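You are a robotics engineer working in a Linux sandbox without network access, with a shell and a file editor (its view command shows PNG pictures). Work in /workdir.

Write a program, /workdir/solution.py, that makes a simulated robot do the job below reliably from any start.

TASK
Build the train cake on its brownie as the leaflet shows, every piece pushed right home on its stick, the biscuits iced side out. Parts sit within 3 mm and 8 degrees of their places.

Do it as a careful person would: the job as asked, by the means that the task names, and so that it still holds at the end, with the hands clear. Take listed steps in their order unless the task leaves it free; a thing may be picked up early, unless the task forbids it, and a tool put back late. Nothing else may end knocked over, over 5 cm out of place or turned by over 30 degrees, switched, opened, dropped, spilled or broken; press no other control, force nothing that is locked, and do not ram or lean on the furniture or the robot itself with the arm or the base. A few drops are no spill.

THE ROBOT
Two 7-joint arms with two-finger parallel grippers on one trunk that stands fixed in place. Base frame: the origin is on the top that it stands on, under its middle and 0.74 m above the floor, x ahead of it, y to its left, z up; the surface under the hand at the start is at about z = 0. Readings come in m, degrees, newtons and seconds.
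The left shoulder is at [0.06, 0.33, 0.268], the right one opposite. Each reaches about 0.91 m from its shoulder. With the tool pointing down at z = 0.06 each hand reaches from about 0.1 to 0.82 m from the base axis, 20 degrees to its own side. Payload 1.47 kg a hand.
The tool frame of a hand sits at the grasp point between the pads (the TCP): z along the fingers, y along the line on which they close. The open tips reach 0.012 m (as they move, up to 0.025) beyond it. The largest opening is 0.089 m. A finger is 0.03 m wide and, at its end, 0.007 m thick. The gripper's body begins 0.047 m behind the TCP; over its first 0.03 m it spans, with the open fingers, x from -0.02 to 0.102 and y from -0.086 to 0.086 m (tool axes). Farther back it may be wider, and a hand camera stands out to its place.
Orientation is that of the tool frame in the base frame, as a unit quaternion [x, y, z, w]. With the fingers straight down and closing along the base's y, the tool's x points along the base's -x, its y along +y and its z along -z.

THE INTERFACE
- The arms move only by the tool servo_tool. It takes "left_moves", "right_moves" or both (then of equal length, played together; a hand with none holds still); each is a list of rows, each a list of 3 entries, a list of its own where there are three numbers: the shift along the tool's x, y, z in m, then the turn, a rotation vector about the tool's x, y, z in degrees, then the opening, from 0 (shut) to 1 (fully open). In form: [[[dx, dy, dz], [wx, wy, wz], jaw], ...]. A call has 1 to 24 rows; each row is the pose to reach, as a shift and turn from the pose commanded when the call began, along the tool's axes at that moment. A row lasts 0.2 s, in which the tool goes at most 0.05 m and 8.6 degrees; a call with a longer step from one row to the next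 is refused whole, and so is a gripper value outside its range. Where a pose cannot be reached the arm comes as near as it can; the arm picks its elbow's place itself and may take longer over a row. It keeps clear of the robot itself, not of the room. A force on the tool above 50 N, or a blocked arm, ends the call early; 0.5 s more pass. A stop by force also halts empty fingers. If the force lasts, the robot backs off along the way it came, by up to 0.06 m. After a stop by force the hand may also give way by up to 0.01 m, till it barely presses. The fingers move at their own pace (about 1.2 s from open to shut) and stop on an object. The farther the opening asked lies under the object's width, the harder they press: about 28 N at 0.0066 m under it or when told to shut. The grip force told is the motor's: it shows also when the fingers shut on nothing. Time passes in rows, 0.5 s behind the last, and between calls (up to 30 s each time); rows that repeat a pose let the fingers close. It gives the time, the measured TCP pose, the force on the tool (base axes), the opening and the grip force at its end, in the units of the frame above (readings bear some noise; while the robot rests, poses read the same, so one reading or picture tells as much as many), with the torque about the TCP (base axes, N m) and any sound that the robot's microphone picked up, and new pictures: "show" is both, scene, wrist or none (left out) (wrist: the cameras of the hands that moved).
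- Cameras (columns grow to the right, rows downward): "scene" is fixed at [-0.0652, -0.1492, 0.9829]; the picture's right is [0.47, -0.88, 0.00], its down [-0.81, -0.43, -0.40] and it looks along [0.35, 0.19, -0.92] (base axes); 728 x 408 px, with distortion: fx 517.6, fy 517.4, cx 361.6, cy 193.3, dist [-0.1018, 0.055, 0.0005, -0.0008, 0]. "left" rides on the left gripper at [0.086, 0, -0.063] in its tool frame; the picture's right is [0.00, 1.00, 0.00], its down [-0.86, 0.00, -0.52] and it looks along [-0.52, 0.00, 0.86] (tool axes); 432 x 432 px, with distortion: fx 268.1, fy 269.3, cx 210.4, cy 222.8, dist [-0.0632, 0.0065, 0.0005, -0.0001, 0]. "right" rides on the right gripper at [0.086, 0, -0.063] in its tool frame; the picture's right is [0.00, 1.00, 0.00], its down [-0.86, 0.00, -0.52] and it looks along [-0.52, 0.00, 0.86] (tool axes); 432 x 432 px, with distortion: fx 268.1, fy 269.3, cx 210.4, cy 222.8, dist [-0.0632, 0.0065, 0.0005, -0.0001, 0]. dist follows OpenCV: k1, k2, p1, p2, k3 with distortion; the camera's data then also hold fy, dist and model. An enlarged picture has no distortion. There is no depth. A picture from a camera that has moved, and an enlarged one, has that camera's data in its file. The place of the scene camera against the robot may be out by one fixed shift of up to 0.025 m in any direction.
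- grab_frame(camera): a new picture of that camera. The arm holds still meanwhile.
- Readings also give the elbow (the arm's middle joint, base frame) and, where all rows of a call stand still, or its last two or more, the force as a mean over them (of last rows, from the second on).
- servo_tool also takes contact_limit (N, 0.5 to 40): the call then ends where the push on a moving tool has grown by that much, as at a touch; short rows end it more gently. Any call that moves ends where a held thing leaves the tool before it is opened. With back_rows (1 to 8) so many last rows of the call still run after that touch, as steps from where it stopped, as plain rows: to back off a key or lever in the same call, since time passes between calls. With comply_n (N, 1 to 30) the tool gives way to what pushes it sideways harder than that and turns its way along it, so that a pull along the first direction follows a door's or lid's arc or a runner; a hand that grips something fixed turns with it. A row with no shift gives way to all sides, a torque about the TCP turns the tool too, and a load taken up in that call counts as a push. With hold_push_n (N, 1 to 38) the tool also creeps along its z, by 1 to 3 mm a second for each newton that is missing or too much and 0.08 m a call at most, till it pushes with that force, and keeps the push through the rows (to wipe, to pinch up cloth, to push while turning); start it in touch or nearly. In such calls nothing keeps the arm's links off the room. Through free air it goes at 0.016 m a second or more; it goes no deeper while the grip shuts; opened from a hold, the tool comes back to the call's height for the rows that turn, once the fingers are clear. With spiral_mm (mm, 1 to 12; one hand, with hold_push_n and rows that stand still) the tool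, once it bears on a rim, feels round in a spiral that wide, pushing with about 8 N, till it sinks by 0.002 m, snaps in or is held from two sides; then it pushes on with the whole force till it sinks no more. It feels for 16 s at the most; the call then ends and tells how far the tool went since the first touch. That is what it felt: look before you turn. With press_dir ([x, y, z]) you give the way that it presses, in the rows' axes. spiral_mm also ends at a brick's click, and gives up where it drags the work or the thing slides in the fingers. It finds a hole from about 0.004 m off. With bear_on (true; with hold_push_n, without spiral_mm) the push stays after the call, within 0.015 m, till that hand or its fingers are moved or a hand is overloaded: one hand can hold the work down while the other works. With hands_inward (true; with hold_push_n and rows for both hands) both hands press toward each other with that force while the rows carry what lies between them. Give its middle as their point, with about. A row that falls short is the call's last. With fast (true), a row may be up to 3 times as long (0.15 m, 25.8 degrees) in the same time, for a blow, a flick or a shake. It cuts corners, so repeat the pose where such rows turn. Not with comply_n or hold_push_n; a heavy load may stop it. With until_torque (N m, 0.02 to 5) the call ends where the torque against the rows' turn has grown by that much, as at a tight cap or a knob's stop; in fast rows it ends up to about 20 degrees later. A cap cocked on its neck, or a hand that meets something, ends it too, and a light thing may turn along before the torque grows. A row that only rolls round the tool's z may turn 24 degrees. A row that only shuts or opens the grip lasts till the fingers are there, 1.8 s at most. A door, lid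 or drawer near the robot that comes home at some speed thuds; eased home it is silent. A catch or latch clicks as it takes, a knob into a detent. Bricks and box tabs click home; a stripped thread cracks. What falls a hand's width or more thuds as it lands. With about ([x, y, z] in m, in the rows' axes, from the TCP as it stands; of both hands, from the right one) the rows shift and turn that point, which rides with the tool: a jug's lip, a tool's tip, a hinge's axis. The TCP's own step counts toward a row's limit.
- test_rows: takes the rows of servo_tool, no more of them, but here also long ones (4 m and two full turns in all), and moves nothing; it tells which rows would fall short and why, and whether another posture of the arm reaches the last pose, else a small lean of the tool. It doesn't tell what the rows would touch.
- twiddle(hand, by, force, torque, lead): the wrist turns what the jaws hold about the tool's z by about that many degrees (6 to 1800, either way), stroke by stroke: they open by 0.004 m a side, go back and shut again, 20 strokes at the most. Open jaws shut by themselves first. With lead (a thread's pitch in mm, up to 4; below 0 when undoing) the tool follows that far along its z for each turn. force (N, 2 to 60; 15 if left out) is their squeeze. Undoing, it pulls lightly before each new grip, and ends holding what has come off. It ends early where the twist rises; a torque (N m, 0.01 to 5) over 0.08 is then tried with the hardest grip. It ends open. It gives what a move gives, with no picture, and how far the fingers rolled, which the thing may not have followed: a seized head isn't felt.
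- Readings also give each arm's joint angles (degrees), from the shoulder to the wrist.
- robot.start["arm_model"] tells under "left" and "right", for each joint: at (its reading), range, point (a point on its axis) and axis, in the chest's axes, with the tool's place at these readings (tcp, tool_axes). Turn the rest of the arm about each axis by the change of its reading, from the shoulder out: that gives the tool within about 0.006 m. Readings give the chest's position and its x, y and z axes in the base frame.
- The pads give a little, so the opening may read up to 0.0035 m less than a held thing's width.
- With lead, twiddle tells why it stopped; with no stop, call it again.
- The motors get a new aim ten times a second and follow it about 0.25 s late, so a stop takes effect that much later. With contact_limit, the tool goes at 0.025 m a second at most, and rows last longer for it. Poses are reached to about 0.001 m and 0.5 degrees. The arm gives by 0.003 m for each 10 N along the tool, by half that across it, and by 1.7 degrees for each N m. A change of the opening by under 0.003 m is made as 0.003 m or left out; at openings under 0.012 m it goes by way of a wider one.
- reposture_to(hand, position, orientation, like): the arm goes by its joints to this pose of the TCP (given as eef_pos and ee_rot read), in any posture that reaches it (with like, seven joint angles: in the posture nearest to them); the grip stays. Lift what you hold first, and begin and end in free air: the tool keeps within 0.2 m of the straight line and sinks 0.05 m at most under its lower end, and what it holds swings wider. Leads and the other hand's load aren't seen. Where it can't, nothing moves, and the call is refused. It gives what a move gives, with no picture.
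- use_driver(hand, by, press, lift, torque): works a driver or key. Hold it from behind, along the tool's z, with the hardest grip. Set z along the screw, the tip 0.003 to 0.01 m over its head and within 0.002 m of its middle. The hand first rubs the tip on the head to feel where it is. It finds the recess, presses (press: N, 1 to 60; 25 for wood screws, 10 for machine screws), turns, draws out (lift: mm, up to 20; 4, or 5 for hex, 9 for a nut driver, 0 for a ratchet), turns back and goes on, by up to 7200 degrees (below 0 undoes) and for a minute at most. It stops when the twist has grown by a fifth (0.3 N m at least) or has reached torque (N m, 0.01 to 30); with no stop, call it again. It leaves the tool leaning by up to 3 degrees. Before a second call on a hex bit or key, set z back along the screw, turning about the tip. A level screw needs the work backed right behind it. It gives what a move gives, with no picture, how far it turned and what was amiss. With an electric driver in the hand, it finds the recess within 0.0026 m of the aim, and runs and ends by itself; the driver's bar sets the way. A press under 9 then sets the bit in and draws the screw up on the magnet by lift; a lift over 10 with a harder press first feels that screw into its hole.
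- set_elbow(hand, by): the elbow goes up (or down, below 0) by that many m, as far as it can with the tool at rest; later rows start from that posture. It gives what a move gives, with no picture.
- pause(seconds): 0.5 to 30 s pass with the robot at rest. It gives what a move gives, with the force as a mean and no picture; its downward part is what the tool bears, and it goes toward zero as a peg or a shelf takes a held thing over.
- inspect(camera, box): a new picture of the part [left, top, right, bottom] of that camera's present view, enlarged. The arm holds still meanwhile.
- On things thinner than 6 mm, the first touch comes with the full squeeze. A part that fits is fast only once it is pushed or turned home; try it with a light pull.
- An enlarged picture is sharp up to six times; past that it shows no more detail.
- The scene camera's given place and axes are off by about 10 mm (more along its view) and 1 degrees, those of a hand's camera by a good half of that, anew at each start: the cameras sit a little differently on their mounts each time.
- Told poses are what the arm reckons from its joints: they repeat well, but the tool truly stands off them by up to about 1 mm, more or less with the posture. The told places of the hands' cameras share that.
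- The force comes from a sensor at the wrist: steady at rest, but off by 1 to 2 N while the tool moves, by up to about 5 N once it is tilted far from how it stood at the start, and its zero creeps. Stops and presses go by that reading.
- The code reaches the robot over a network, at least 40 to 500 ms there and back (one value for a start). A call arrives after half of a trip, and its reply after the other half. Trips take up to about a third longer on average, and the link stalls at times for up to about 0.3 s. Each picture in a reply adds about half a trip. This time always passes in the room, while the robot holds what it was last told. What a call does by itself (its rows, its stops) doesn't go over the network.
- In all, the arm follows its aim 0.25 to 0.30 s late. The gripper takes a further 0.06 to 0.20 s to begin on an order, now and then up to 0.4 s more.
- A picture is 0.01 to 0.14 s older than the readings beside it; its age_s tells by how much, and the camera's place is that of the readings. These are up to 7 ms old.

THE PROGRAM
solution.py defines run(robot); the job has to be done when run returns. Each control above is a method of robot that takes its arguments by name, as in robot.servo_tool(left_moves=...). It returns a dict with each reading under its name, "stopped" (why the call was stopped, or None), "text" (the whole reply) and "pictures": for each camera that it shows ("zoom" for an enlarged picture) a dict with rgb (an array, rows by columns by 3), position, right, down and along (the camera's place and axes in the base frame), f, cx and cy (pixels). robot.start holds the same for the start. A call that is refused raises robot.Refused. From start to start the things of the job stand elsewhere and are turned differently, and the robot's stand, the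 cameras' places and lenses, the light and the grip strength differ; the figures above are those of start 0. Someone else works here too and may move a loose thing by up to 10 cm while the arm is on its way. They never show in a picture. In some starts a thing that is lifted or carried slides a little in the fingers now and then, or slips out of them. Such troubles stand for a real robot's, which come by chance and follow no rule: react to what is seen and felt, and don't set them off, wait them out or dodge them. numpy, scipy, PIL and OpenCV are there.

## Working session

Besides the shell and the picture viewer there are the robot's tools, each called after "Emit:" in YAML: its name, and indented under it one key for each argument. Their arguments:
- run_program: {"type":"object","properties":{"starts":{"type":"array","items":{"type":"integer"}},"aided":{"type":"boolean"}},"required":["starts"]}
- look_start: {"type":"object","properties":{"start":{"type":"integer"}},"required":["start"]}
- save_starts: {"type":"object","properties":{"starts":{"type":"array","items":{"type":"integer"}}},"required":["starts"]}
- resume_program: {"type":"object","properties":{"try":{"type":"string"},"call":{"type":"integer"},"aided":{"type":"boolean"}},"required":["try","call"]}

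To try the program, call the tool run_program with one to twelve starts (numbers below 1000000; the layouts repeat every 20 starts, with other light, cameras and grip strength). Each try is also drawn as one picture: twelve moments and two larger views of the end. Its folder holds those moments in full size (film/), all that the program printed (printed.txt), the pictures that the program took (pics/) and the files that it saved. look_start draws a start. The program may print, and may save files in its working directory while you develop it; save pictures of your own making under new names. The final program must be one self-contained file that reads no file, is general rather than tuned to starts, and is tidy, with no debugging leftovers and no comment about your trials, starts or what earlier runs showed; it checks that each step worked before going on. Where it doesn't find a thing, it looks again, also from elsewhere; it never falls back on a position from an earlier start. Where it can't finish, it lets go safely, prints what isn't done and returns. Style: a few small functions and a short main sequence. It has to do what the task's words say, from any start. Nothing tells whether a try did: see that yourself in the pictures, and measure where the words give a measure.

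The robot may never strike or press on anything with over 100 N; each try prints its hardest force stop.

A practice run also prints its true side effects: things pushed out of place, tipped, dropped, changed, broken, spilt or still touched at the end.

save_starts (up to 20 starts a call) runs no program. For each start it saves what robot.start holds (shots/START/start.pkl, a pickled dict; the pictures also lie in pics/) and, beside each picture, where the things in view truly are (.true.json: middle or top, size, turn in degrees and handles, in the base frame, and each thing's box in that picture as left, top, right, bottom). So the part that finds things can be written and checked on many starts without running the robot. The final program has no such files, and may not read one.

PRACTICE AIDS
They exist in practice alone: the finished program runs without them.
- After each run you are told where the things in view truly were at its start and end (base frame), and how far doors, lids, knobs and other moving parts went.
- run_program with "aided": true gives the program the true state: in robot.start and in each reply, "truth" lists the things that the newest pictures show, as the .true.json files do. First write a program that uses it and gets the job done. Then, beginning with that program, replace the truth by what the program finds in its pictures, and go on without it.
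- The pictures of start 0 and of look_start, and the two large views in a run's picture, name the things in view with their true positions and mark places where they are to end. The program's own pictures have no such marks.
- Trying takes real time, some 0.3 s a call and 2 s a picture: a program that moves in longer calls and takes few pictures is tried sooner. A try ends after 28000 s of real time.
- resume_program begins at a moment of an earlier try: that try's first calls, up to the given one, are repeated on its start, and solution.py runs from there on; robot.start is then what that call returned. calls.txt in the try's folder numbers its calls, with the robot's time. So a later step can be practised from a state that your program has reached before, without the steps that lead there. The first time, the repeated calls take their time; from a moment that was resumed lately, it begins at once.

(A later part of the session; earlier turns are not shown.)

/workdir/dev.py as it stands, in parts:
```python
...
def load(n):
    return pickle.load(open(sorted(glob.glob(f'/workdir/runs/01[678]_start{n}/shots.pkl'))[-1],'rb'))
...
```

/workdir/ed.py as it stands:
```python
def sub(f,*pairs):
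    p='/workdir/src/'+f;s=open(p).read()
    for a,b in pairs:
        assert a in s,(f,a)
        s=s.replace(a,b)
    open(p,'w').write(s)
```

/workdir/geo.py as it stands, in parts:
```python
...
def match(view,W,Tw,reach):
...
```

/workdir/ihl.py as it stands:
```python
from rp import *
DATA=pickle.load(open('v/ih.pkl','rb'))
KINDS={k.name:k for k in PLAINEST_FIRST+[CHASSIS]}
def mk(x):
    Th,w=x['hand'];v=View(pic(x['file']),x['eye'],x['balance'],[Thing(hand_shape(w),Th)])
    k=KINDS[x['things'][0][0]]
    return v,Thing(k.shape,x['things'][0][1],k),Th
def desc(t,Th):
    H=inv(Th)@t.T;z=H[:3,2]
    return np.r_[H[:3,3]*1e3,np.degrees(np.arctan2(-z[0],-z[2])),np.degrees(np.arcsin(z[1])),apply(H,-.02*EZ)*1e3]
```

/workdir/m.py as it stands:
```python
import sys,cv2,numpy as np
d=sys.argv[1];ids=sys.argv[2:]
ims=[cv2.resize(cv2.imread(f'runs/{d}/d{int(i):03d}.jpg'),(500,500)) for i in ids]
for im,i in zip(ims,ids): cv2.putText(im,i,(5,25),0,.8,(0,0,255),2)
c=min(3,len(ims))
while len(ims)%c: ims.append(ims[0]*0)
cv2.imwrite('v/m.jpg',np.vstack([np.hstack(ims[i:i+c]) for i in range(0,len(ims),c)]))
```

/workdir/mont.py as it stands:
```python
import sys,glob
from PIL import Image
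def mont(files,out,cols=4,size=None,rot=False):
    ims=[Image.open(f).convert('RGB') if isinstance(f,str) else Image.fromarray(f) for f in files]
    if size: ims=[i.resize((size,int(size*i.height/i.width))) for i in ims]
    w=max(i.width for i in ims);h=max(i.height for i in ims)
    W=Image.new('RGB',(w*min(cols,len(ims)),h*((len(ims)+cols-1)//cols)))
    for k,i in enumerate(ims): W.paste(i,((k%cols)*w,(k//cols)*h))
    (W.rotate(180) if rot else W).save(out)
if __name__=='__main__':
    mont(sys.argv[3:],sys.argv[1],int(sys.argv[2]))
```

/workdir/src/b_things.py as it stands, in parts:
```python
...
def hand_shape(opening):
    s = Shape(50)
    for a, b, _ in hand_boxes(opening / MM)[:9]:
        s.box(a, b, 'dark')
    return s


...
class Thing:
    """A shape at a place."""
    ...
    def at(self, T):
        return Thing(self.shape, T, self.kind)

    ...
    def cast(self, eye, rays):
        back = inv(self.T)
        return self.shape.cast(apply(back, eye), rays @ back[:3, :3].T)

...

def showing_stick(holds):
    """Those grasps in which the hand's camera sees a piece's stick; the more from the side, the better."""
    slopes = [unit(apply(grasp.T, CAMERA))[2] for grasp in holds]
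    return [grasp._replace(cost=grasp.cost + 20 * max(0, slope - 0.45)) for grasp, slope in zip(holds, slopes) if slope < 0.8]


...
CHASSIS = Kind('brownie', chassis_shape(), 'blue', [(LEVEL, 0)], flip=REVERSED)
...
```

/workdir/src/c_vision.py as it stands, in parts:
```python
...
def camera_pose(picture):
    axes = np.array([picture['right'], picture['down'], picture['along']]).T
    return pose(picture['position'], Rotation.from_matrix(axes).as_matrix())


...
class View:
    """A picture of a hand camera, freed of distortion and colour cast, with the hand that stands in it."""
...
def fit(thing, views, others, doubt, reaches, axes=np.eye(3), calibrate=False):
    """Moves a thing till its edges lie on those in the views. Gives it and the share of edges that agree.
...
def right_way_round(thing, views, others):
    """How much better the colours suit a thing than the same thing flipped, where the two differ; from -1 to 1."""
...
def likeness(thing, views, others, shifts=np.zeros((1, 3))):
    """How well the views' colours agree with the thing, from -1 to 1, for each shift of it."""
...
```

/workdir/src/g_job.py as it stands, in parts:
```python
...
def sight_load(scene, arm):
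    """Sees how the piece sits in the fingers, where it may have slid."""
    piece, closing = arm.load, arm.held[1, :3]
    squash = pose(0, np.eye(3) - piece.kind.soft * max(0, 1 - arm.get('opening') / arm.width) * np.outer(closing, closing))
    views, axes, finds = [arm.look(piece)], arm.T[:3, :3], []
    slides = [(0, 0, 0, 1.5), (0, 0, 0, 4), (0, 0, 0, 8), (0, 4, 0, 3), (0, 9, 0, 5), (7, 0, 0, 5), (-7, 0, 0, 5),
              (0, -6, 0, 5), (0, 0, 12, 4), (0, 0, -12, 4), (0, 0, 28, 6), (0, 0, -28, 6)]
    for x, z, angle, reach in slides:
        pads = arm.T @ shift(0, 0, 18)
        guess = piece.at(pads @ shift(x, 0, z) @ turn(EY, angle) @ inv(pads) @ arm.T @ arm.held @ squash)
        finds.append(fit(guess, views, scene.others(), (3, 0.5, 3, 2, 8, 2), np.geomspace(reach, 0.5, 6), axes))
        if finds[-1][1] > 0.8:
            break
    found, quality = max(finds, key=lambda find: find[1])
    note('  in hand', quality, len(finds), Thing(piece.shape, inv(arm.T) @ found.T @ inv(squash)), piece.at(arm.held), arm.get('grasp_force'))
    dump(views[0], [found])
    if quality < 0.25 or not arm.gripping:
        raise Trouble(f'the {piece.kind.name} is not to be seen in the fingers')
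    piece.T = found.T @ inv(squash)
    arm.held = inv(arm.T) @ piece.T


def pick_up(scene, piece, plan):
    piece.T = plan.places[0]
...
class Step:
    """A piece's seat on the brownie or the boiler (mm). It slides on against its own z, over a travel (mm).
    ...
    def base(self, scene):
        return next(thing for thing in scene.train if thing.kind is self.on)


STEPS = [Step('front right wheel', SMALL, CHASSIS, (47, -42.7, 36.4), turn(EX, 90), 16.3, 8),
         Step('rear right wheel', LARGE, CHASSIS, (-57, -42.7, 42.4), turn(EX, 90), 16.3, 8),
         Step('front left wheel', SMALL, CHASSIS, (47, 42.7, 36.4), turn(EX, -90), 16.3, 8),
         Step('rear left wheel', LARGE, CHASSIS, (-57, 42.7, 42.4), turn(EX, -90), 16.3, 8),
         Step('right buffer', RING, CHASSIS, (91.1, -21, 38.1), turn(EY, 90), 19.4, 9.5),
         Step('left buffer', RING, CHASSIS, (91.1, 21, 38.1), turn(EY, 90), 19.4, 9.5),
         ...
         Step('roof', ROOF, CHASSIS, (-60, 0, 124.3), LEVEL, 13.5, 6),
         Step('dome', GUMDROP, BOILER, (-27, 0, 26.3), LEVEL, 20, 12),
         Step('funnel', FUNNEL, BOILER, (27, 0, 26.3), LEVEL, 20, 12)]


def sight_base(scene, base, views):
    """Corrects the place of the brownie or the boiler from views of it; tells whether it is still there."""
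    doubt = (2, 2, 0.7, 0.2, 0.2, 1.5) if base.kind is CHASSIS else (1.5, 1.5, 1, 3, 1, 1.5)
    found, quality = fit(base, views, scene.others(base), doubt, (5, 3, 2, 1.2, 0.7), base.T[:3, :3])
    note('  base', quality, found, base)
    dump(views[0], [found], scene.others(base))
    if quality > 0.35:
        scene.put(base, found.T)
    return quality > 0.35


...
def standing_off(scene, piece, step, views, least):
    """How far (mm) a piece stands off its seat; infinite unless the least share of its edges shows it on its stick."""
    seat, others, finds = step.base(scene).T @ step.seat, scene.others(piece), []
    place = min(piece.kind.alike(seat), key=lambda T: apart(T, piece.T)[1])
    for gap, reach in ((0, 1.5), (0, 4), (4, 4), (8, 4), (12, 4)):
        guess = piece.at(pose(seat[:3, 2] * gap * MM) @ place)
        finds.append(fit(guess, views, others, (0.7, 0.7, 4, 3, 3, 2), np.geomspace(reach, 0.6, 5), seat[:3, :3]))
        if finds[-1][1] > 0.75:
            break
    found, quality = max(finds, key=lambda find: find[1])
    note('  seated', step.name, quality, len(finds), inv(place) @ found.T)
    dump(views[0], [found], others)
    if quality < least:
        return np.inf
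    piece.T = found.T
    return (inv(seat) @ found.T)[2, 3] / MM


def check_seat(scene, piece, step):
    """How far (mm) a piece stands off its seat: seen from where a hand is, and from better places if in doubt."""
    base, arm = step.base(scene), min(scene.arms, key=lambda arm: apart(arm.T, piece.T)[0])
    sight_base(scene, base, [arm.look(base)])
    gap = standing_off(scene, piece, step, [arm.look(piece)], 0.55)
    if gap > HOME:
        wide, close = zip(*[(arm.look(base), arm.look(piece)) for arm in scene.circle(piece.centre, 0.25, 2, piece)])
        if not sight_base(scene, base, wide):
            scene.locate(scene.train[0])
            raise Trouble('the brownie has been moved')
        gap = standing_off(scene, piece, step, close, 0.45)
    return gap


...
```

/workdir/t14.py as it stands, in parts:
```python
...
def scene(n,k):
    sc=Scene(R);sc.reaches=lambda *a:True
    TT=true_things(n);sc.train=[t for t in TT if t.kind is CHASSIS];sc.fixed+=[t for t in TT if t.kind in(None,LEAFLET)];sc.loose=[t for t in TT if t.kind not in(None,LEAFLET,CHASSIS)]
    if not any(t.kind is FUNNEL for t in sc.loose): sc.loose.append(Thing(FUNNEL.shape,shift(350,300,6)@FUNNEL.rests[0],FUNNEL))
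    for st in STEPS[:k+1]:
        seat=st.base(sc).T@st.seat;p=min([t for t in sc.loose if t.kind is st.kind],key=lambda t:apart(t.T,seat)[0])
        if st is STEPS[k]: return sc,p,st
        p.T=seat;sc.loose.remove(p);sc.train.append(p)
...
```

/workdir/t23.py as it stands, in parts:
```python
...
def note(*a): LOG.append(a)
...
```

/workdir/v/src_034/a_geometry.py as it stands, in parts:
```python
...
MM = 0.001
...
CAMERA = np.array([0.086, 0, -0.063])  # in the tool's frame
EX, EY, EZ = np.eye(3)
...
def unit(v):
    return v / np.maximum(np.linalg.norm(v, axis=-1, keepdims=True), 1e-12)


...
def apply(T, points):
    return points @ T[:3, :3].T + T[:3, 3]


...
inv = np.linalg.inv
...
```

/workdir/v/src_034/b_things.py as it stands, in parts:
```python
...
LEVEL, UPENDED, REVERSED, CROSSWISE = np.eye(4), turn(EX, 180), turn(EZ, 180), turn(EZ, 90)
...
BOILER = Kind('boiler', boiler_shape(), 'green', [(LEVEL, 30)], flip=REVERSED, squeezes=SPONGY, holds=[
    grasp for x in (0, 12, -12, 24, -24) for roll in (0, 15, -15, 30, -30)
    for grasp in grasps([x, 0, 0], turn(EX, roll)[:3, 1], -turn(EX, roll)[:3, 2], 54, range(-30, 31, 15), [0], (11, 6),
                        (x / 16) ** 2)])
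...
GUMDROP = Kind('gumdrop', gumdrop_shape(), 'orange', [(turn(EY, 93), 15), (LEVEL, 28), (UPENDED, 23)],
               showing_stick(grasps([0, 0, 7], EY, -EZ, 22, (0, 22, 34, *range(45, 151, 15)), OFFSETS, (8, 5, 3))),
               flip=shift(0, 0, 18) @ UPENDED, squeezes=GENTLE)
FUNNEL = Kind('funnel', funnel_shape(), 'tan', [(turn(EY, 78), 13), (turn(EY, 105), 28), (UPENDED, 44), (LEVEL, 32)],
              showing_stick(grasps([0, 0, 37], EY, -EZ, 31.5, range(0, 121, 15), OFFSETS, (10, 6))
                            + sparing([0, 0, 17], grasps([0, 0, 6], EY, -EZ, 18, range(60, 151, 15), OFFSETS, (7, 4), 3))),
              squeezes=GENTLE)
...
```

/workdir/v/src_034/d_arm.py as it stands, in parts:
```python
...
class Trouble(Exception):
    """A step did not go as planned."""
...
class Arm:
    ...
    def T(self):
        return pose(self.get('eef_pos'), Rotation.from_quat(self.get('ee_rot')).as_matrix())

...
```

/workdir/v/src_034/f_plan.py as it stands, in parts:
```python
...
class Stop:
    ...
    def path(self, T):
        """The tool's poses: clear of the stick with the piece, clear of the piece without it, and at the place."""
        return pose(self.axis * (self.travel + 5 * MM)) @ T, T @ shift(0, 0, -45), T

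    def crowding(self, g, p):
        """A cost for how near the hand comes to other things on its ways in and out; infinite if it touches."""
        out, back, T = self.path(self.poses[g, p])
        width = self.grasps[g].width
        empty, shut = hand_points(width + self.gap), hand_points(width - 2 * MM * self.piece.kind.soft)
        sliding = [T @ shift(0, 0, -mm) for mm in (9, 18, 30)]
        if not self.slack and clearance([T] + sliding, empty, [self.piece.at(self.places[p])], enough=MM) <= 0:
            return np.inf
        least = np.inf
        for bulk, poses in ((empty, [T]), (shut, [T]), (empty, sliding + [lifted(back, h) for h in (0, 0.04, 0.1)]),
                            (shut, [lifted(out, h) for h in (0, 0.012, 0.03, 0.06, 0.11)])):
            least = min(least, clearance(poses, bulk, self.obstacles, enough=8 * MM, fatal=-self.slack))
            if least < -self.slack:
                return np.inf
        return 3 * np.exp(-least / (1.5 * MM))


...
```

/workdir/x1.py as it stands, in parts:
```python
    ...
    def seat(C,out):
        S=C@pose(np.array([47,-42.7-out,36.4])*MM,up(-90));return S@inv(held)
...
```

```bash
cd /workdir; export OMP_NUM_THREADS=1 OPENBLAS_NUM_THREADS=1; cat > t24.py <<'E'
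from ihl import *
import dev
LOG=[];dev.note=lambda *a:LOG.append(a);dev.dump=lambda *a:None
class S:
    def others(s,p): return s.o
for x in pickle.load(open('v/seat.pkl','rb')):
    nm=x['line'].split('seated ')[1]
    if not nm.startswith(sys.argv[1]): continue
    step=next(s for s in STEPS if nm.startswith(s.name+' ') and s.kind.name==x['things'][0][0])
    v,t,Th=mk(x);sc=S();sc.o=[Thing(KINDS[k].shape,T,KINDS[k]) for k,T in x['others'] if k in KINDS];sc.train=sc.o
    if x['load']: v.hand+=[Thing(KINDS[k].shape,T) for k,T in x['load']]
    g=standing_off(sc,t,step,[v],.0)
    d=LOG[-1][-1];b=step.base(sc);rel=inv(sc.o[0].T)@b.T
    print(x['run'],x['n'],'old',nm.split('>')[0].split('] [')[0][len(step.name):],'| new %.2f %d'%LOG[-1][2:4],np.round(d[:3,3]*1e3,1),'tilt %.0f'%np.degrees(np.arccos(d[2,2])),'way %.2f like %.2f'%(right_way_round(t,[v],sc.o),likeness(t,[v],sc.o)[0]),'base',np.round(rel[:3,3]*1e3,1))
E
python t24.py dome; python t24.py funnel
```

```text
026_start45 89 old  0.92 1 <[-0.1 0.0 0.4 | new 0.76 1 [-0.1  0.3  0.2] tilt 1 way 0.65 like 0.27 base [24.7  0.3 79.9]
026_start8 108 old  0.84 1 <[-0.0 0.3 0.0 | new 0.87 1 [-0.1  0.4 -0.7] tilt 1 way 0.90 like 0.35 base [25.3 -0.4 80.5]
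034_start31 108 old  0.50 5 <[-0.0 -1.0 -5.6 | new 0.51 5 [-0.1 -1.3 -5.7] tilt 4 way 0.81 like 0.32 base [23.9  0.  80.9]
034_start31 110 old  0.14 5 <[-0.0 0.0 -0.9 | new 0.17 5 [-0.1 -0.   9.5] tilt 0 way -0.76 like 0.04 base [25.5 -1.2 83.2]
034_start31 119 old  0.99 1 <[-0.2 0.1 0.3 | new 0.78 1 [ 0.  -0.1 -1.5] tilt 1 way 0.89 like 0.35 base [24.4 -0.9 84.9]
034_start32 99 old  0.96 1 <[0.0 0.1 -0.0 | new 0.92 1 [-0.   0.1 -1.1] tilt 0 way 0.89 like 0.37 base [24.6  0.3 80.1]
034_start33 94 old  1.00 1 <[0.0 -0.3 0.1 | new 0.89 1 [-0.  -0.1 -1. ] tilt 1 way 0.86 like 0.40 base [24.1  0.2 80.3]
034_start34 131 old  0.00 5 <[-0.0 0.0 -0.0 | new 0.00 5 [-0.  0. -0.] tilt 0 way -0.64 like 0.00 base [25.9 -0.1 79.4]
034_start34 133 old  0.37 5 <[0.3 0.2 11.4 | new 0.29 5 [ 0.   0.  11.9] tilt 0 way -0.70 like -0.07 base [24.9 -1.5 79.4]
034_start35 91 old  0.79 2 <[0.1 0.3 1.8 | new 1.00 1 [-0.   0.3  0.3] tilt 1 way 0.94 like 0.24 base [21.4  0.1 76.5]
034_start35 93 old  1.00 1 <[0.4 -0.4 0.8 | new 0.96 1 [ 0.2 -0.4 -0.8] tilt 1 way 0.93 like 0.31 base [26.   0.2 81.1]
034_start36 99 old  0.80 1 <[0.1 -0.4 0.4 | new 0.85 1 [-0.  -0.3 -0.8] tilt 1 way 0.85 like 0.43 base [24.7  0.  80.4]
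034_start37 100 old  1.00 1 <[-0.0 -0.5 0.1 | new 0.82 1 [-0.  -0.6 -0.1] tilt 2 way 0.18 like 0.30 base [24.  -0.9 80. ]
034_start38 90 old  0.77 2 <[-0.0 0.6 0.3 | new 0.79 1 [-0.   0.4 -0.8] tilt 2 way 0.90 like 0.36 base [24.1 -0.3 80.1]
034_start39 114 old  0.94 1 <[0.1 0.1 0.3 | new 0.99 1 [-0.  0. -1.] tilt 0 way 0.95 like 0.20 base [25.7 -0.2 79.6]
034_start46 96 old  0.92 1 <[0.2 -0.5 1.2 | new 1.00 1 [-0.  -0.5 -0.2] tilt 1 way 0.87 like 0.24 base [22.9  0.4 79. ]
034_start48 114 old  0.77 3 <[-0.0 0.5 7.2 | new 0.79 1 [-0.2  0.3  5.1] tilt 0 way 0.97 like 0.51 base [27.3  0.9 75.6]
034_start48 116 old  0.63 5 <[0.3 -0.0 4.0 | new 0.76 1 [0.1 0.2 1.6] tilt 0 way 0.96 like 0.46 base [24.8 -0.4 78.8]
034_start48 119 old  0.73 5 <[0.1 -0.5 4.6 | new 0.76 3 [-0.1 -0.5  3.1] tilt 1 way 0.92 like 0.50 base [25.7 -0.3 78.1]
034_start48 121 old  0.66 5 <[0.3 -1.2 4.4 | new 0.76 2 [-0.5 -0.6  1.2] tilt 1 way 0.95 like 0.50 base [24.6 -0.3 79. ]
034_start48 124 old  0.67 5 <[0.1 -0.2 4.2 | new 0.71 5 [-0.1 -0.2  4.2] tilt 1 way 0.43 like 0.47 base [25.7 -0.2 78. ]
034_start48 126 old  0.67 5 <[0.5 -0.9 4.7 | new 0.78 3 [-0.2 -0.6  1.6] tilt 1 way 0.96 like 0.49 base [24.4 -0.2 79. ]
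034_start48 129 old  0.74 5 <[0.0 -0.8 3.5 | new 0.77 1 [-0.1 -0.7  3. ] tilt 2 way 0.92 like 0.50 base [25.6 -0.2 78.7]
034_start48 131 old  0.64 5 <[0.6 -1.0 4.5 | new 0.76 4 [-0.1 -0.5  1.3] tilt 1 way 0.96 like 0.49 base [24.5 -0.5 79.2]
034_start48 134 old  0.73 5 <[0.1 -0.7 4.2 | new 0.79 1 [-0.1 -0.7  2.5] tilt 1 way 0.92 like 0.53 base [25.  -0.3 78.6]
034_start48 136 old  0.62 5 <[1.4 -1.0 4.0 | new 0.75 5 [ 0.2 -0.2 -0.1] tilt 1 way 0.97 like 0.50 base [24.7 -0.7 79.1]
034_start48 139 old  0.72 5 <[-0.0 -0.1 3.2 | new 0.75 1 [-0.1 -0.3  1.5] tilt 1 way 0.92 like 0.53 base [25.7 -0.6 78.2]
034_start48 141 old  0.65 5 <[2.0 -0.7 4.2 | new 0.74 5 [ 0.5  0.1 -0.5] tilt 2 way 0.97 like 0.50 base [24.6 -0.7 79.1]
034_start48 144 old  0.64 5 <[-0.0 -0.1 2.6 | new 0.75 5 [ 0.1 -0.4  1.3] tilt 1 way 0.92 like 0.51 base [25.6 -0.5 78.6]
034_start48 146 old  0.66 5 <[2.5 -0.6 4.9 | new 0.77 1 [ 0.4  0.5 -1.4] tilt 3 way 0.96 like 0.51 base [24.5 -0.6 79.2]
034_start49 106 old  0.85 2 <[-0.3 0.3 7.1 | new 0.69 5 [-0.2  0.1  5.7] tilt 1 way 0.85 like 0.27 base [23.3 -0.2 81.5]
034_start49 108 old  0.50 5 <[-1.5 1.0 3.1 | new 0.52 5 [-0.4  1.2 10.3] tilt 4 way -0.35 like 0.39 base [24.5 -0.7 81.6]
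034_start49 111 old  0.82 2 <[-0.0 0.6 4.7 | new 0.78 2 [-0.   0.7  4.1] tilt 2 way 0.90 like 0.19 base [24.3 -0.5 81.9]
034_start49 113 old  0.47 5 <[-2.5 1.5 3.4 | new 0.56 5 [-1.8  2.3  5. ] tilt 10 way 0.06 like 0.36 base [24.6 -0.6 81.5]
034_start49 116 old  0.77 2 <[0.1 1.9 4.2 | new 0.72 5 [0.1 1.7 3.7] tilt 5 way 0.89 like 0.17 base [24.5 -0.4 82.1]
034_start49 118 old  0.49 5 <[-1.8 1.9 3.0 | new 0.32 5 [-0.   0.2 -2.8] tilt 0 way 0.37 like 0.02 base [24.3 -0.3 81.7]
034_start49 121 old  0.73 5 <[0.2 2.1 3.6 | new 0.65 5 [0.2 1.9 3.2] tilt 6 way 0.87 like 0.17 base [24.2 -0.4 82.1]
034_start49 123 old  0.49 5 <[-1.2 3.0 3.1 | new 0.34 5 [ 0.   0.2 -4.2] tilt 1 way 0.41 like 0.01 base [24.6 -0.4 81.8]
034_start49 126 old  0.40 5 <[-0.0 0.1 12.1 | new 0.39 5 [ 0.   0.1 11.2] tilt 0 way -0.94 like 0.09 base [24.1 -0.3 82.2]
034_start49 128 old  0.31 5 <[-0.5 1.7 -1.0 | new 0.27 5 [-0.   0.4 -5.8] tilt 2 way 0.50 like -0.02 base [24.4 -0.4 81.7]
034_start49 138 old  0.00 5 <[0.0 0.0 -0.0 | new 0.00 5 [ 0.  0. -0.] tilt 0 way -0.01 like 0.00 base [24.5 -0.3 82. ]
034_start49 140 old  0.21 5 <[-0.1 0.3 12.3 | new 0.22 5 [-0.   0.2 -3.6] tilt 1 way -0.69 like 0.00 base [24.2 -0.2 81.7]
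026_start45 98 old  0.91 1 <[-0.3 0.5 -0.4 | new 0.91 1 [-0.4  0.5 -0.4] tilt 4 way 0.00 like 0.24 base [25.5  0.2 80.3]
034_start31 133 old  0.86 1 <[-0.2 -0.3 0.0 | new 0.85 1 [-0.3 -0.3  0.1] tilt 2 way 0.00 like 0.44 base [25.7 -0.9 83.5]
034_start32 108 old  0.93 1 <[-0.3 0.6 -0.2 | new 0.93 1 [-0.3  0.6 -0.2] tilt 2 way 0.00 like 0.61 base [25.3  0.7 79.6]
034_start33 103 old  0.87 1 <[-0.2 -0.6 -0.4 | new 0.87 1 [-0.2 -0.6 -0.4] tilt 2 way 0.00 like 0.60 base [24.1 -0.4 82.4]
034_start35 102 old  0.89 1 <[-0.2 -0.6 0.1 | new 0.89 1 [-0.2 -0.6  0.1] tilt 3 way 0.00 like 0.61 base [27.1  1.4 81.1]
034_start36 110 old  0.87 1 <[-0.2 -0.1 -0.3 | new 0.87 1 [-0.2 -0.1 -0.3] tilt 0 way 0.00 like 0.58 base [24.6  0.2 82.1]
034_start37 111 old  0.90 1 <[0.0 -0.1 0.2 | new 0.90 1 [ 0.  -0.1  0.2] tilt 3 way 0.00 like 0.66 base [26.2  1.3 80.5]
034_start38 99 old  0.94 1 <[-0.1 0.6 -0.1 | new 0.94 1 [-0.1  0.6 -0.1] tilt 2 way 0.00 like 0.71 base [25.  -0.5 79.4]
034_start39 123 old  0.96 1 <[-0.7 -0.3 -0.2 | new 0.96 1 [-0.7 -0.3 -0.1] tilt 2 way 0.00 like 0.64 base [25.   0.9 81.3]
034_start46 107 old  0.90 1 <[-0.1 -1.0 0.1 | new 0.90 1 [-0.1 -1.   0.1] tilt 3 way 0.00 like 0.63 base [26.2  0.7 81.1]
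```

```bash
cd /workdir; python m.py 034_start48 114 116 119 136 144 146
```

```text
(no output)
```

View /workdir/v/m.jpg

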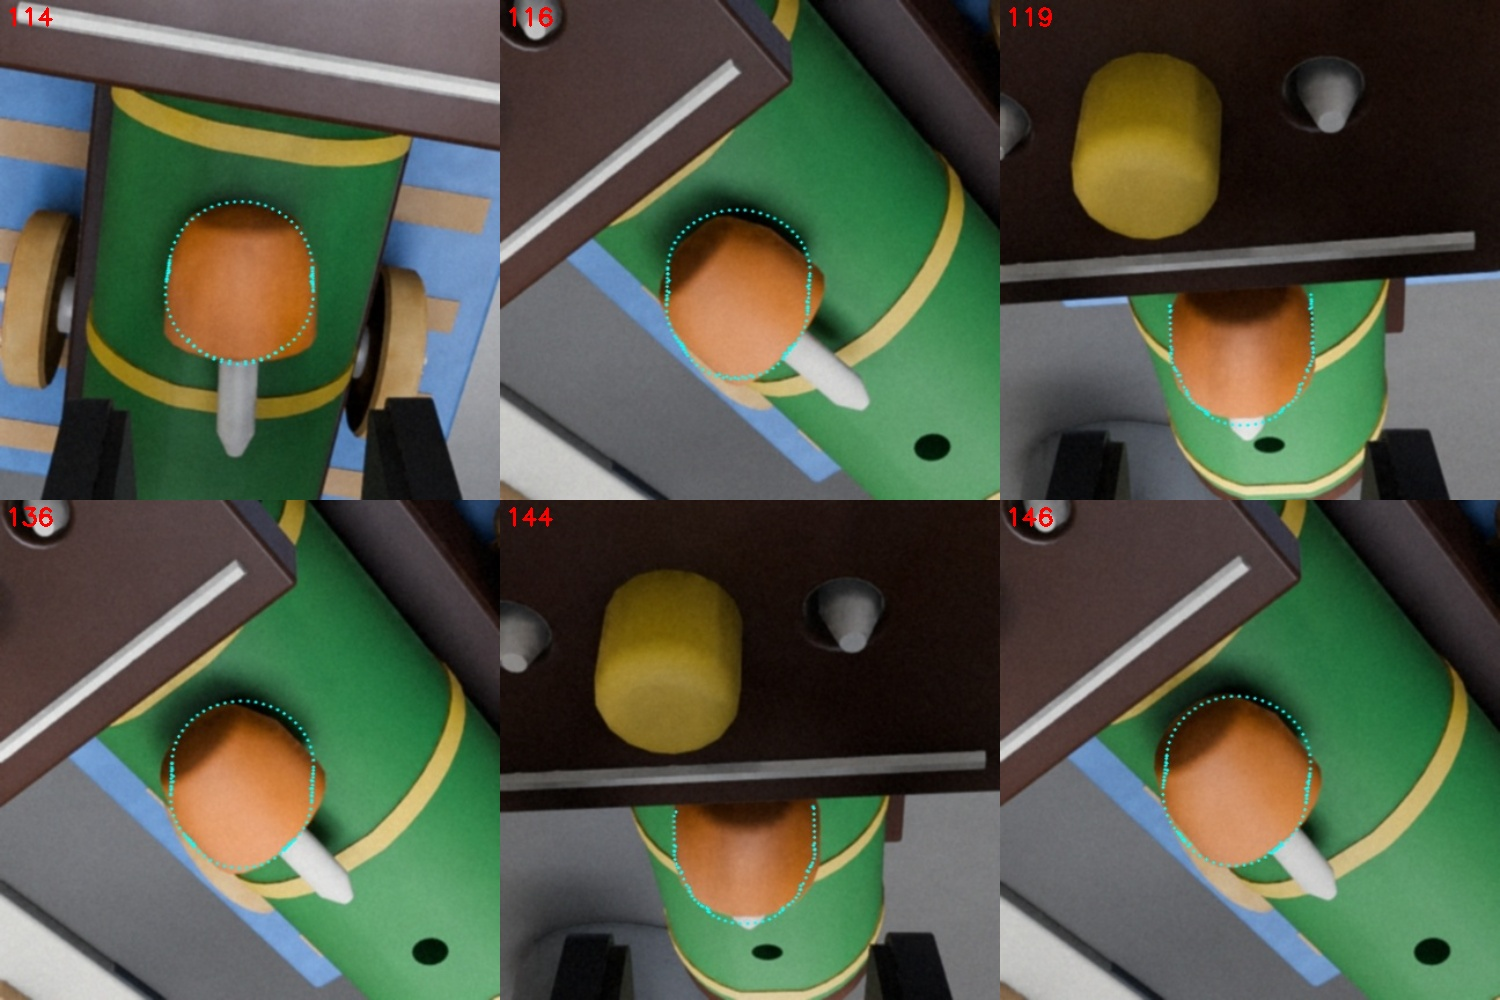

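```bash
cd /workdir; export OMP_NUM_THREADS=1 OPENBLAS_NUM_THREADS=1; python - <<'E'
import glob,re,collections,numpy as np
Q=collections.defaultdict(list);F=collections.defaultdict(list)
for f in glob.glob('runs/034*/log.txt')+glob.glob('runs/026*/log.txt'):
    L=[l for l in open(f) if 'seated' in l or '=====' in l]
    S=[re.match(r'\s*\d+\s+seated (.*?) ([\d.]+) (\d) <\[\S+ \S+ (\S+)\]',l) for l in L]
    fin=len(S)>12 and all(S[-12:]) and S[-12][1].startswith('front right')
    for i,m in enumerate(S):
        if m: (F if fin and i>=len(S)-12 else Q)[m[1]].append((float(m[2]),float(m[4])))
for k in Q: print(k,' '.join('%.2f'%q for q,g in sorted(Q[k])[:24]))
print()
for k in F: print(k,' '.join('%.2f/%.1f'%x for x in sorted(F[k])))
E
```

```text
front right wheel 0.51 0.94 0.94 0.94 0.97 0.97 0.97 0.98 0.98 0.98 0.99 0.99 0.99 1.00 1.00
rear right wheel 0.54 0.89 0.91 0.93 0.93 0.94 0.94 0.95 0.95 0.95 0.95 0.95 0.98 0.99 0.99
front left wheel 0.56 0.92 0.95 0.95 0.96 0.97 0.97 0.97 0.98 0.98 0.98 0.98 0.99 0.99 1.00
rear left wheel 0.57 0.88 0.90 0.92 0.93 0.94 0.94 0.95 0.95 0.95 0.96 0.97 0.98 0.98 1.00
right buffer 0.67 0.67 0.68 0.76 0.78 0.79 0.81 0.81 0.92 0.92 0.95 0.95 0.95 0.96 0.96 0.97 0.97 0.97 0.98 0.99
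left buffer 0.64 0.67 0.67 0.67 0.69 0.71 0.75 0.75 0.76 0.76 0.76 0.79 0.81 0.85 0.89 0.90 0.92 0.93 0.93 0.93 0.94 0.94 0.94 0.94
boiler 0.70 0.73 0.74 0.78 0.85 0.88 0.88 0.90 0.90 0.90 0.91 0.91 0.91 0.92 0.93
boiler door 0.58 0.69 0.72 0.72 0.72 0.72 0.75 0.75 0.76 0.77 0.80 0.80 0.81 0.81 0.81
cab 0.53 0.86 0.87 0.88 0.88 0.88 0.88 0.88 0.89 0.89 0.90 0.90 0.91 0.91 0.95
roof 0.78 0.84 0.86 0.88 0.91 0.92 0.94 0.95 0.96 0.96 0.97 0.97 0.97 0.98 0.98
dome 0.00 0.00 0.14 0.21 0.31 0.37 0.40 0.47 0.49 0.49 0.50 0.50 0.62 0.63 0.64 0.64 0.65 0.66 0.66 0.67 0.67 0.72 0.73 0.73
funnel 0.80 0.86 0.87 0.87 0.89 0.90 0.90 0.91 0.93 0.94 0.96

front right wheel 0.51/0.9 0.52/1.1 0.53/0.4 0.54/0.4 0.54/0.5 0.59/-0.1 0.59/1.0 0.60/1.0 0.61/-0.1
rear right wheel 0.50/0.5 0.53/0.0 0.53/0.8 0.54/0.0 0.54/1.4 0.57/0.6 0.58/0.8 0.58/1.1 0.61/1.3
front left wheel 0.50/0.3 0.51/-0.9 0.53/0.2 0.54/1.0 0.56/0.0 0.58/-0.3 0.59/0.1 0.59/0.4 0.60/0.7
rear left wheel 0.48/-0.4 0.53/0.1 0.53/0.5 0.54/-0.4 0.55/0.0 0.57/0.3 0.59/0.1 0.59/0.5 0.60/0.2
right buffer 0.54/-0.6 0.56/-0.1 0.56/1.8 0.58/-0.5 0.58/-0.3 0.59/-1.2 0.66/0.4 0.71/0.6 0.73/0.2
left buffer 0.55/0.5 0.58/0.9 0.60/-0.2 0.60/1.2 0.61/0.6 0.66/-0.3 0.66/0.2 0.68/0.3 0.70/-0.5
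boiler 0.60/0.8 0.65/1.3 0.70/0.1 0.71/-0.3 0.74/-0.4 0.76/0.1 0.79/-0.3 0.80/-0.3 0.83/-0.3
boiler door 0.36/-0.1 0.39/-0.8 0.41/-0.6 0.41/-0.4 0.46/-0.6 0.48/-0.6 0.53/-0.2 0.59/-0.6 0.68/-0.2
cab 0.51/0.7 0.52/0.5 0.53/-0.1 0.53/-0.0 0.58/-0.2 0.58/-0.0 0.58/0.5 0.59/0.2 0.61/-0.6
roof 0.50/0.6 0.51/0.4 0.52/-0.2 0.56/-0.6 0.59/0.1 0.60/-0.2 0.61/0.3 0.64/-0.3 0.66/-0.1
dome 0.66/0.9 0.72/-0.7 0.74/0.5 0.83/-0.1 0.83/0.8 0.83/1.1 0.85/0.3 0.88/0.2 0.91/0.6
funnel 0.57/0.6 0.58/-1.2 0.62/-1.1 0.64/0.1 0.65/0.6 0.68/-0.1 0.70/0.0 0.71/-0.5 0.74/0.4
```

```bash
cd /workdir; export OMP_NUM_THREADS=1 OPENBLAS_NUM_THREADS=1; python - <<'E'
from ed import sub
sub('g_job.py',
("Step('dome', GUMDROP, BOILER, (-27, 0, 26.3), LEVEL, 20, 12)","Step('dome', GUMDROP, BOILER, (-27, 0, 25.8), LEVEL, 20, 12)"),
("Step('funnel', FUNNEL, BOILER, (27, 0, 26.3), LEVEL, 20, 12)","Step('funnel', FUNNEL, BOILER, (27, 0, 26), LEVEL, 20, 12)"),
("        if finds[-1][1] > 0.75:\n            break\n    found, quality = max(finds, key=lambda find: find[1])\n    note('  seated'","        if finds[-1][1] > 0.85:\n            break\n    found, quality = max(finds, key=lambda find: find[1])\n    note('  seated'"))
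s=open('t24.py').read()
s=s.replace("    g=standing_off(sc,t,step,[v],.0)","""    V=[v]
    if np.linalg.norm(v.eye-t.centre)>.22 and v.f>500:
        Z=sorted(glob.glob(f"runs/{x['run']}/pics/*zoom.png"),key=lambda f:int(os.path.basename(f).split('_')[0]));p=pic(Z[Z.index(x['file'])+2])
        V.append(View(p,x['eye'],x['balance'],[Thing(hand_shape(x['hand'][1]),camera_pose(p)@inv(x['told'])@Th)]))
    g=standing_off(sc,t,step,V,.0)""").replace("'| new %.2f %d'","len(V),'| new %.2f %d'").replace("(t,[v],","(t,V,")
open('t24.py','w').write(s)
E
python t24.py dome | cut -c1-130
```

```text
026_start45 89 old  0.92 1 <[-0.1 0.0 0.4 1 | new 0.79 5 [-0.1  0.3  0.7] tilt 1 way 0.65 like 0.27 base [24.7  0.3 79.9]
026_start8 108 old  0.84 1 <[-0.0 0.3 0.0 1 | new 0.87 1 [-0.1  0.4 -0.2] tilt 1 way 0.90 like 0.35 base [25.3 -0.4 80.5]
034_start31 108 old  0.50 5 <[-0.0 -1.0 -5.6 1 | new 0.49 5 [-0.1 -1.3 -5.3] tilt 4 way 0.82 like 0.32 base [23.9  0.  80.9]
034_start31 110 old  0.14 5 <[-0.0 0.0 -0.9 2 | new 0.16 5 [ 0.  -0.  -1.9] tilt 0 way -0.31 like -0.04 base [25.5 -1.2 83.2]
034_start31 119 old  0.99 1 <[-0.2 0.1 0.3 1 | new 0.86 2 [ 0.  -0.1 -1.1] tilt 1 way 0.89 like 0.35 base [24.4 -0.9 84.9]
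034_start32 99 old  0.96 1 <[0.0 0.1 -0.0 1 | new 0.92 1 [-0.   0.1 -0.6] tilt 0 way 0.89 like 0.37 base [24.6  0.3 80.1]
034_start33 94 old  1.00 1 <[0.0 -0.3 0.1 1 | new 0.92 1 [-0.  -0.1 -0.5] tilt 1 way 0.86 like 0.40 base [24.1  0.2 80.3]
034_start34 131 old  0.00 5 <[-0.0 0.0 -0.0 1 | new 0.00 5 [-0.  0. -0.] tilt 0 way -0.63 like 0.00 base [25.9 -0.1 79.4]
034_start34 133 old  0.37 5 <[0.3 0.2 11.4 2 | new 0.29 5 [ 0.1  0.1 12.3] tilt 0 way -0.34 like -0.04 base [24.9 -1.5 79.4]
034_start35 91 old  0.79 2 <[0.1 0.3 1.8 1 | new 1.00 1 [-0.   0.3  0.8] tilt 1 way 0.94 like 0.24 base [21.4  0.1 76.5]
034_start35 93 old  1.00 1 <[0.4 -0.4 0.8 2 | new 0.95 1 [ 0.3 -0.2  0.2] tilt 1 way 0.54 like 0.39 base [26.   0.2 81.1]
034_start36 99 old  0.80 1 <[0.1 -0.4 0.4 1 | new 0.85 1 [-0.  -0.3 -0.3] tilt 1 way 0.85 like 0.43 base [24.7  0.  80.4]
034_start37 100 old  1.00 1 <[-0.0 -0.5 0.1 1 | new 0.85 3 [-0.  -0.6  0.4] tilt 2 way 0.14 like 0.30 base [24.  -0.9 80. ]
034_start38 90 old  0.77 2 <[-0.0 0.6 0.3 1 | new 0.79 5 [-0.   0.5 -0.3] tilt 2 way 0.90 like 0.36 base [24.1 -0.3 80.1]
034_start39 114 old  0.94 1 <[0.1 0.1 0.3 1 | new 1.00 1 [-0.   0.  -0.5] tilt 0 way 0.95 like 0.20 base [25.7 -0.2 79.6]
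034_start46 96 old  0.92 1 <[0.2 -0.5 1.2 1 | new 1.00 1 [-0.1 -0.5  0.3] tilt 1 way 0.87 like 0.24 base [22.9  0.4 79. ]
034_start48 114 old  0.77 3 <[-0.0 0.5 7.2 1 | new 0.81 5 [-0.1  0.4  6.1] tilt 1 way 0.96 like 0.51 base [27.3  0.9 75.6]
034_start48 116 old  0.63 5 <[0.3 -0.0 4.0 2 | new 0.63 5 [ 0.8 -0.6  3.8] tilt 2 way 0.87 like 0.52 base [24.8 -0.4 78.8]
034_start48 119 old  0.73 5 <[0.1 -0.5 4.6 1 | new 0.74 5 [-0.1 -0.4  3.6] tilt 1 way 0.92 like 0.50 base [25.7 -0.3 78.1]
034_start48 121 old  0.66 5 <[0.3 -1.2 4.4 2 | new 0.59 5 [ 0.4 -1.3  3.6] tilt 3 way 0.96 like 0.54 base [24.6 -0.3 79. ]
034_start48 124 old  0.67 5 <[0.1 -0.2 4.2 1 | new 0.68 5 [-0.  -0.2  3.1] tilt 1 way 0.90 like 0.47 base [25.7 -0.2 78. ]
034_start48 126 old  0.67 5 <[0.5 -0.9 4.7 2 | new 0.61 5 [ 0.6 -1.   3.6] tilt 3 way 0.97 like 0.53 base [24.4 -0.2 79. ]
034_start48 129 old  0.74 5 <[0.0 -0.8 3.5 1 | new 0.76 5 [-0.1 -0.7  3.4] tilt 2 way 0.92 like 0.50 base [25.6 -0.2 78.7]
034_start48 131 old  0.64 5 <[0.6 -1.0 4.5 2 | new 0.61 5 [ 0.5 -1.   2.9] tilt 2 way 0.97 like 0.51 base [24.5 -0.5 79.2]
034_start48 134 old  0.73 5 <[0.1 -0.7 4.2 1 | new 0.83 5 [-0.2 -0.7  3. ] tilt 1 way 0.92 like 0.53 base [25.  -0.3 78.6]
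034_start48 136 old  0.62 5 <[1.4 -1.0 4.0 2 | new 0.59 5 [ 1.3 -1.1  2.8] tilt 4 way 0.97 like 0.51 base [24.7 -0.7 79.1]
034_start48 139 old  0.72 5 <[-0.0 -0.1 3.2 1 | new 0.75 5 [-0.1 -0.3  2. ] tilt 1 way 0.92 like 0.52 base [25.7 -0.6 78.2]
034_start48 141 old  0.65 5 <[2.0 -0.7 4.2 2 | new 0.65 5 [ 1.6 -0.8  2.8] tilt 5 way 0.97 like 0.50 base [24.6 -0.7 79.1]
034_start48 144 old  0.64 5 <[-0.0 -0.1 2.6 1 | new 0.76 5 [ 0.1 -0.4  1.8] tilt 1 way 0.93 like 0.51 base [25.6 -0.5 78.6]
034_start48 146 old  0.66 5 <[2.5 -0.6 4.9 2 | new 0.62 5 [ 2.1 -0.7  3.2] tilt 6 way 0.97 like 0.49 base [24.5 -0.6 79.2]
034_start49 106 old  0.85 2 <[-0.3 0.3 7.1 1 | new 0.69 5 [-0.2  0.2  6.3] tilt 1 way 0.84 like 0.27 base [23.3 -0.2 81.5]
034_start49 108 old  0.50 5 <[-1.5 1.0 3.1 2 | new 0.55 5 [-1.6  0.8  2.2] tilt 5 way 0.44 like 0.43 base [24.5 -0.7 81.6]
034_start49 111 old  0.82 2 <[-0.0 0.6 4.7 1 | new 0.76 5 [0.1 0.9 4.8] tilt 2 way 0.88 like 0.19 base [24.3 -0.5 81.9]
034_start49 113 old  0.47 5 <[-2.5 1.5 3.4 2 | new 0.47 5 [-2.3  1.6  3.1] tilt 8 way 0.43 like 0.46 base [24.6 -0.6 81.5]
034_start49 116 old  0.77 2 <[0.1 1.9 4.2 1 | new 0.72 5 [0.1 1.7 4. ] tilt 5 way 0.89 like 0.17 base [24.5 -0.4 82.1]
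034_start49 118 old  0.49 5 <[-1.8 1.9 3.0 2 | new 0.51 5 [-1.8  2.1  2.3] tilt 8 way 0.46 like 0.43 base [24.3 -0.3 81.7]
034_start49 121 old  0.73 5 <[0.2 2.1 3.6 1 | new 0.65 5 [0.3 1.8 3.9] tilt 5 way 0.85 like 0.17 base [24.2 -0.4 82.1]
034_start49 123 old  0.49 5 <[-1.2 3.0 3.1 2 | new 0.52 5 [-1.1  3.2  2.2] tilt 7 way 0.44 like 0.43 base [24.6 -0.4 81.8]
034_start49 126 old  0.40 5 <[-0.0 0.1 12.1 1 | new 0.39 5 [-0.   0.1 11.4] tilt 0 way -0.94 like 0.09 base [24.1 -0.3 82.2]
034_start49 128 old  0.31 5 <[-0.5 1.7 -1.0 2 | new 0.22 5 [-0.1  0.4 -5.2] tilt 2 way 0.59 like -0.01 base [24.4 -0.4 81.7]
034_start49 138 old  0.00 5 <[0.0 0.0 -0.0 1 | new 0.00 5 [ 0.  0. -0.] tilt 0 way -0.01 like 0.00 base [24.5 -0.3 82. ]
034_start49 140 old  0.21 5 <[-0.1 0.3 12.3 2 | new 0.20 5 [-0.   0.2 12.1] tilt 1 way -0.63 like 0.00 base [24.2 -0.2 81.7]
```

```bash
cd /workdir; export OMP_NUM_THREADS=1 OPENBLAS_NUM_THREADS=1; python - <<'E'
from ed import sub
sub('g_job.py',
("""        if finds[-1][1] > 0.8:
            break
    found, quality = max(finds, key=lambda find: find[1])
    note('  in hand'""","""        if finds[-1][1] > 0.88:
            break
    found, quality = max(finds, key=lambda find: find[1] + 0.04 * (find is finds[0]))
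    note('  in hand'"""),
("""    if quality < 0.25 or not arm.gripping:
        raise Trouble(f'the {piece.kind.name} is not to be seen in the fingers')
    piece.T = found.T @ inv(squash)
    arm.held = inv(arm.T) @ piece.T
""","""    if quality < 0.25 or not arm.gripping:
        raise Trouble(f'the {piece.kind.name} is not to be seen in the fingers')
    piece.T = found.T @ inv(squash)
    arm.held = inv(arm.T) @ piece.T
    if piece.kind.pegged and (quality < 0.6 or steepness(inv(arm.held)) > 0.87):
        raise Trouble(f'the stick of the {piece.kind.name} is not to be seen')
"""),
("""    doubt = (2, 2, 0.7, 0.2, 0.2, 1.5) if base.kind is CHASSIS else (1.5, 1.5, 1, 3, 1, 1.5)
    found, quality = fit(base, views, scene.others(base), doubt, (5, 3, 2, 1.2, 0.7), base.T[:3, :3])
""","""    guess = base if base.kind is CHASSIS else base.at(scene.train[0].T @ BOILER_SEAT)
    found, quality = fit(guess, views, scene.others(base), (2, 2, 0.7, 0.2, 0.2, 1.5), (5, 3, 2, 1.2, 0.7), base.T[:3, :3])
"""),
("note('  base', quality, found, base)","note('  base', quality, found, guess)"),
("""

def sight_base(""","""
BOILER_SEAT = next(step.seat for step in STEPS if step.kind is BOILER)


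def sight_base("""),
("gap = standing_off(scene, piece, step, close, 0.45)","gap = standing_off(scene, piece, step, close, 0.7 if piece.kind is GUMDROP else 0.45)"))
sub('b_things.py',
('''def showing_stick(holds):
    """Those grasps in which the hand's camera sees a piece's stick; the more from the side, the better."""
    slopes = [unit(apply(grasp.T, CAMERA))[2] for grasp in holds]
''','''def steepness(T):
    """How much from above (up to 1) the hand's camera sees a piece, given the tool's pose on that."""
    return unit(apply(T, CAMERA))[2]


def showing_stick(holds):
    """Those grasps in which the hand's camera sees a piece's stick; the more from the side, the better."""
    slopes = [steepness(grasp.T) for grasp in holds]
'''))
sub('f_plan.py',
("""        return 3 * np.exp(-least / (1.5 * MM))
""","""        return 3 * np.exp(-least / (1.5 * MM)) + 8 * self.blind(T, self.places[p])

    def blind(self, T, place):
        \"\"\"Whether other things hide from the camera the hole that a piece's own stick goes into.\"\"\"
        eye, hole = apply(T, CAMERA), apply(place, self.travel * EZ + np.array([[15, 0, -16], [-15, 0, -16]]) * MM)
        return self.piece.kind.pegged and self.travel > 0 and any(
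            thing.cast(eye, hole - eye)[0].min() < 1 for thing in self.obstacles)
"""))
E
sed -n '/^STEPS/,/^def sight_base/p' src/g_job.py | tail -8; cat t14.py
```

```text
         Step('roof', ROOF, CHASSIS, (-60, 0, 124.3), LEVEL, 13.5, 6),
         Step('dome', GUMDROP, BOILER, (-27, 0, 25.8), LEVEL, 20, 12),
         Step('funnel', FUNNEL, BOILER, (27, 0, 26), LEVEL, 20, 12)]

BOILER_SEAT = next(step.seat for step in STEPS if step.kind is BOILER)


def sight_base(scene, base, views):
"""planner chains from every rest: t14.py LAYOUT STEPINDEX [rests]"""
from dev import *
class R:
    start=pickle.load(open('/workdir/shots/0/start.pkl','rb'))
def scene(n,k):
    sc=Scene(R);sc.reaches=lambda *a:True
    TT=true_things(n);sc.train=[t for t in TT if t.kind is CHASSIS];sc.fixed+=[t for t in TT if t.kind in(None,LEAFLET)];sc.loose=[t for t in TT if t.kind not in(None,LEAFLET,CHASSIS)]
    if not any(t.kind is FUNNEL for t in sc.loose): sc.loose.append(Thing(FUNNEL.shape,shift(350,300,6)@FUNNEL.rests[0],FUNNEL))
    for st in STEPS[:k+1]:
        seat=st.base(sc).T@st.seat;p=min([t for t in sc.loose if t.kind is st.kind],key=lambda t:apart(t.T,seat)[0])
        if st is STEPS[k]: return sc,p,st
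        p.T=seat;sc.loose.remove(p);sc.train.append(p)
def desc(plan,stops):
    g=plan.grasp;out=plan.arm.side[0]+' g%s c%.1f'%(np.round(inv(g.T)[[0,2],3]*1e3).astype(int),g.cost)
    for s,pl in zip(stops,plan.places):
        T=pl@g.T;gi=[i for i,x in enumerate(s.grasps) if x is g][0];pi=np.argmin(abs(s.places-pl).sum((1,2)))
        out+=' (lean %.0f s%.1f c%.1f)'%(np.degrees(np.arccos(min(1,-T[2,2]))),plan.arm.strain(T),s.crowds[gi,pi])
    return out
def chain(sc,p,st):
    out=[]
    for _ in range(3):
        start=taking(sc,p)
        for short in st.shorts:
            end=seating(sc,p,st,short)
            if plan:=choose(sc,start,end): return out+['SEAT short %g '%short+desc(plan,(start,end))]
        for (i,rest),yaws in itertools.product(enumerate(p.kind.rests),((90,-90),(60,120,-60,-120))):
            end=laying(sc,p,rest,yaws)
            if plan:=choose(sc,start,end): out.append('lay%d '%i+desc(plan,(start,end)));p.T=plan.places[1];break
        else: break
    return out+['FAIL']
if __name__=='__main__':
    n,k=int(sys.argv[1]),int(sys.argv[2])
    for i in (map(int,sys.argv[3:]) if len(sys.argv)>3 else range(len(STEPS[k].kind.rests))):
        for yaw in (20,130):
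            sc,p,st=scene(n,k);t=time.time()
            if i>=0:
                rest=p.kind.rests[i];rest=pose([0,0,-p.at(rest).points[:,2].min()]-p.at(rest).centre*[1,1,0])@rest
                p.T=pose(roomy_spots(sc,p)[0])@turn(EZ,yaw)@rest
            elif yaw>20: continue
            print(n,st.name,'rest',i,'yaw',yaw,' -> '.join(chain(sc,p,st)),'%.0fs'%(time.time()-t),flush=True)
```

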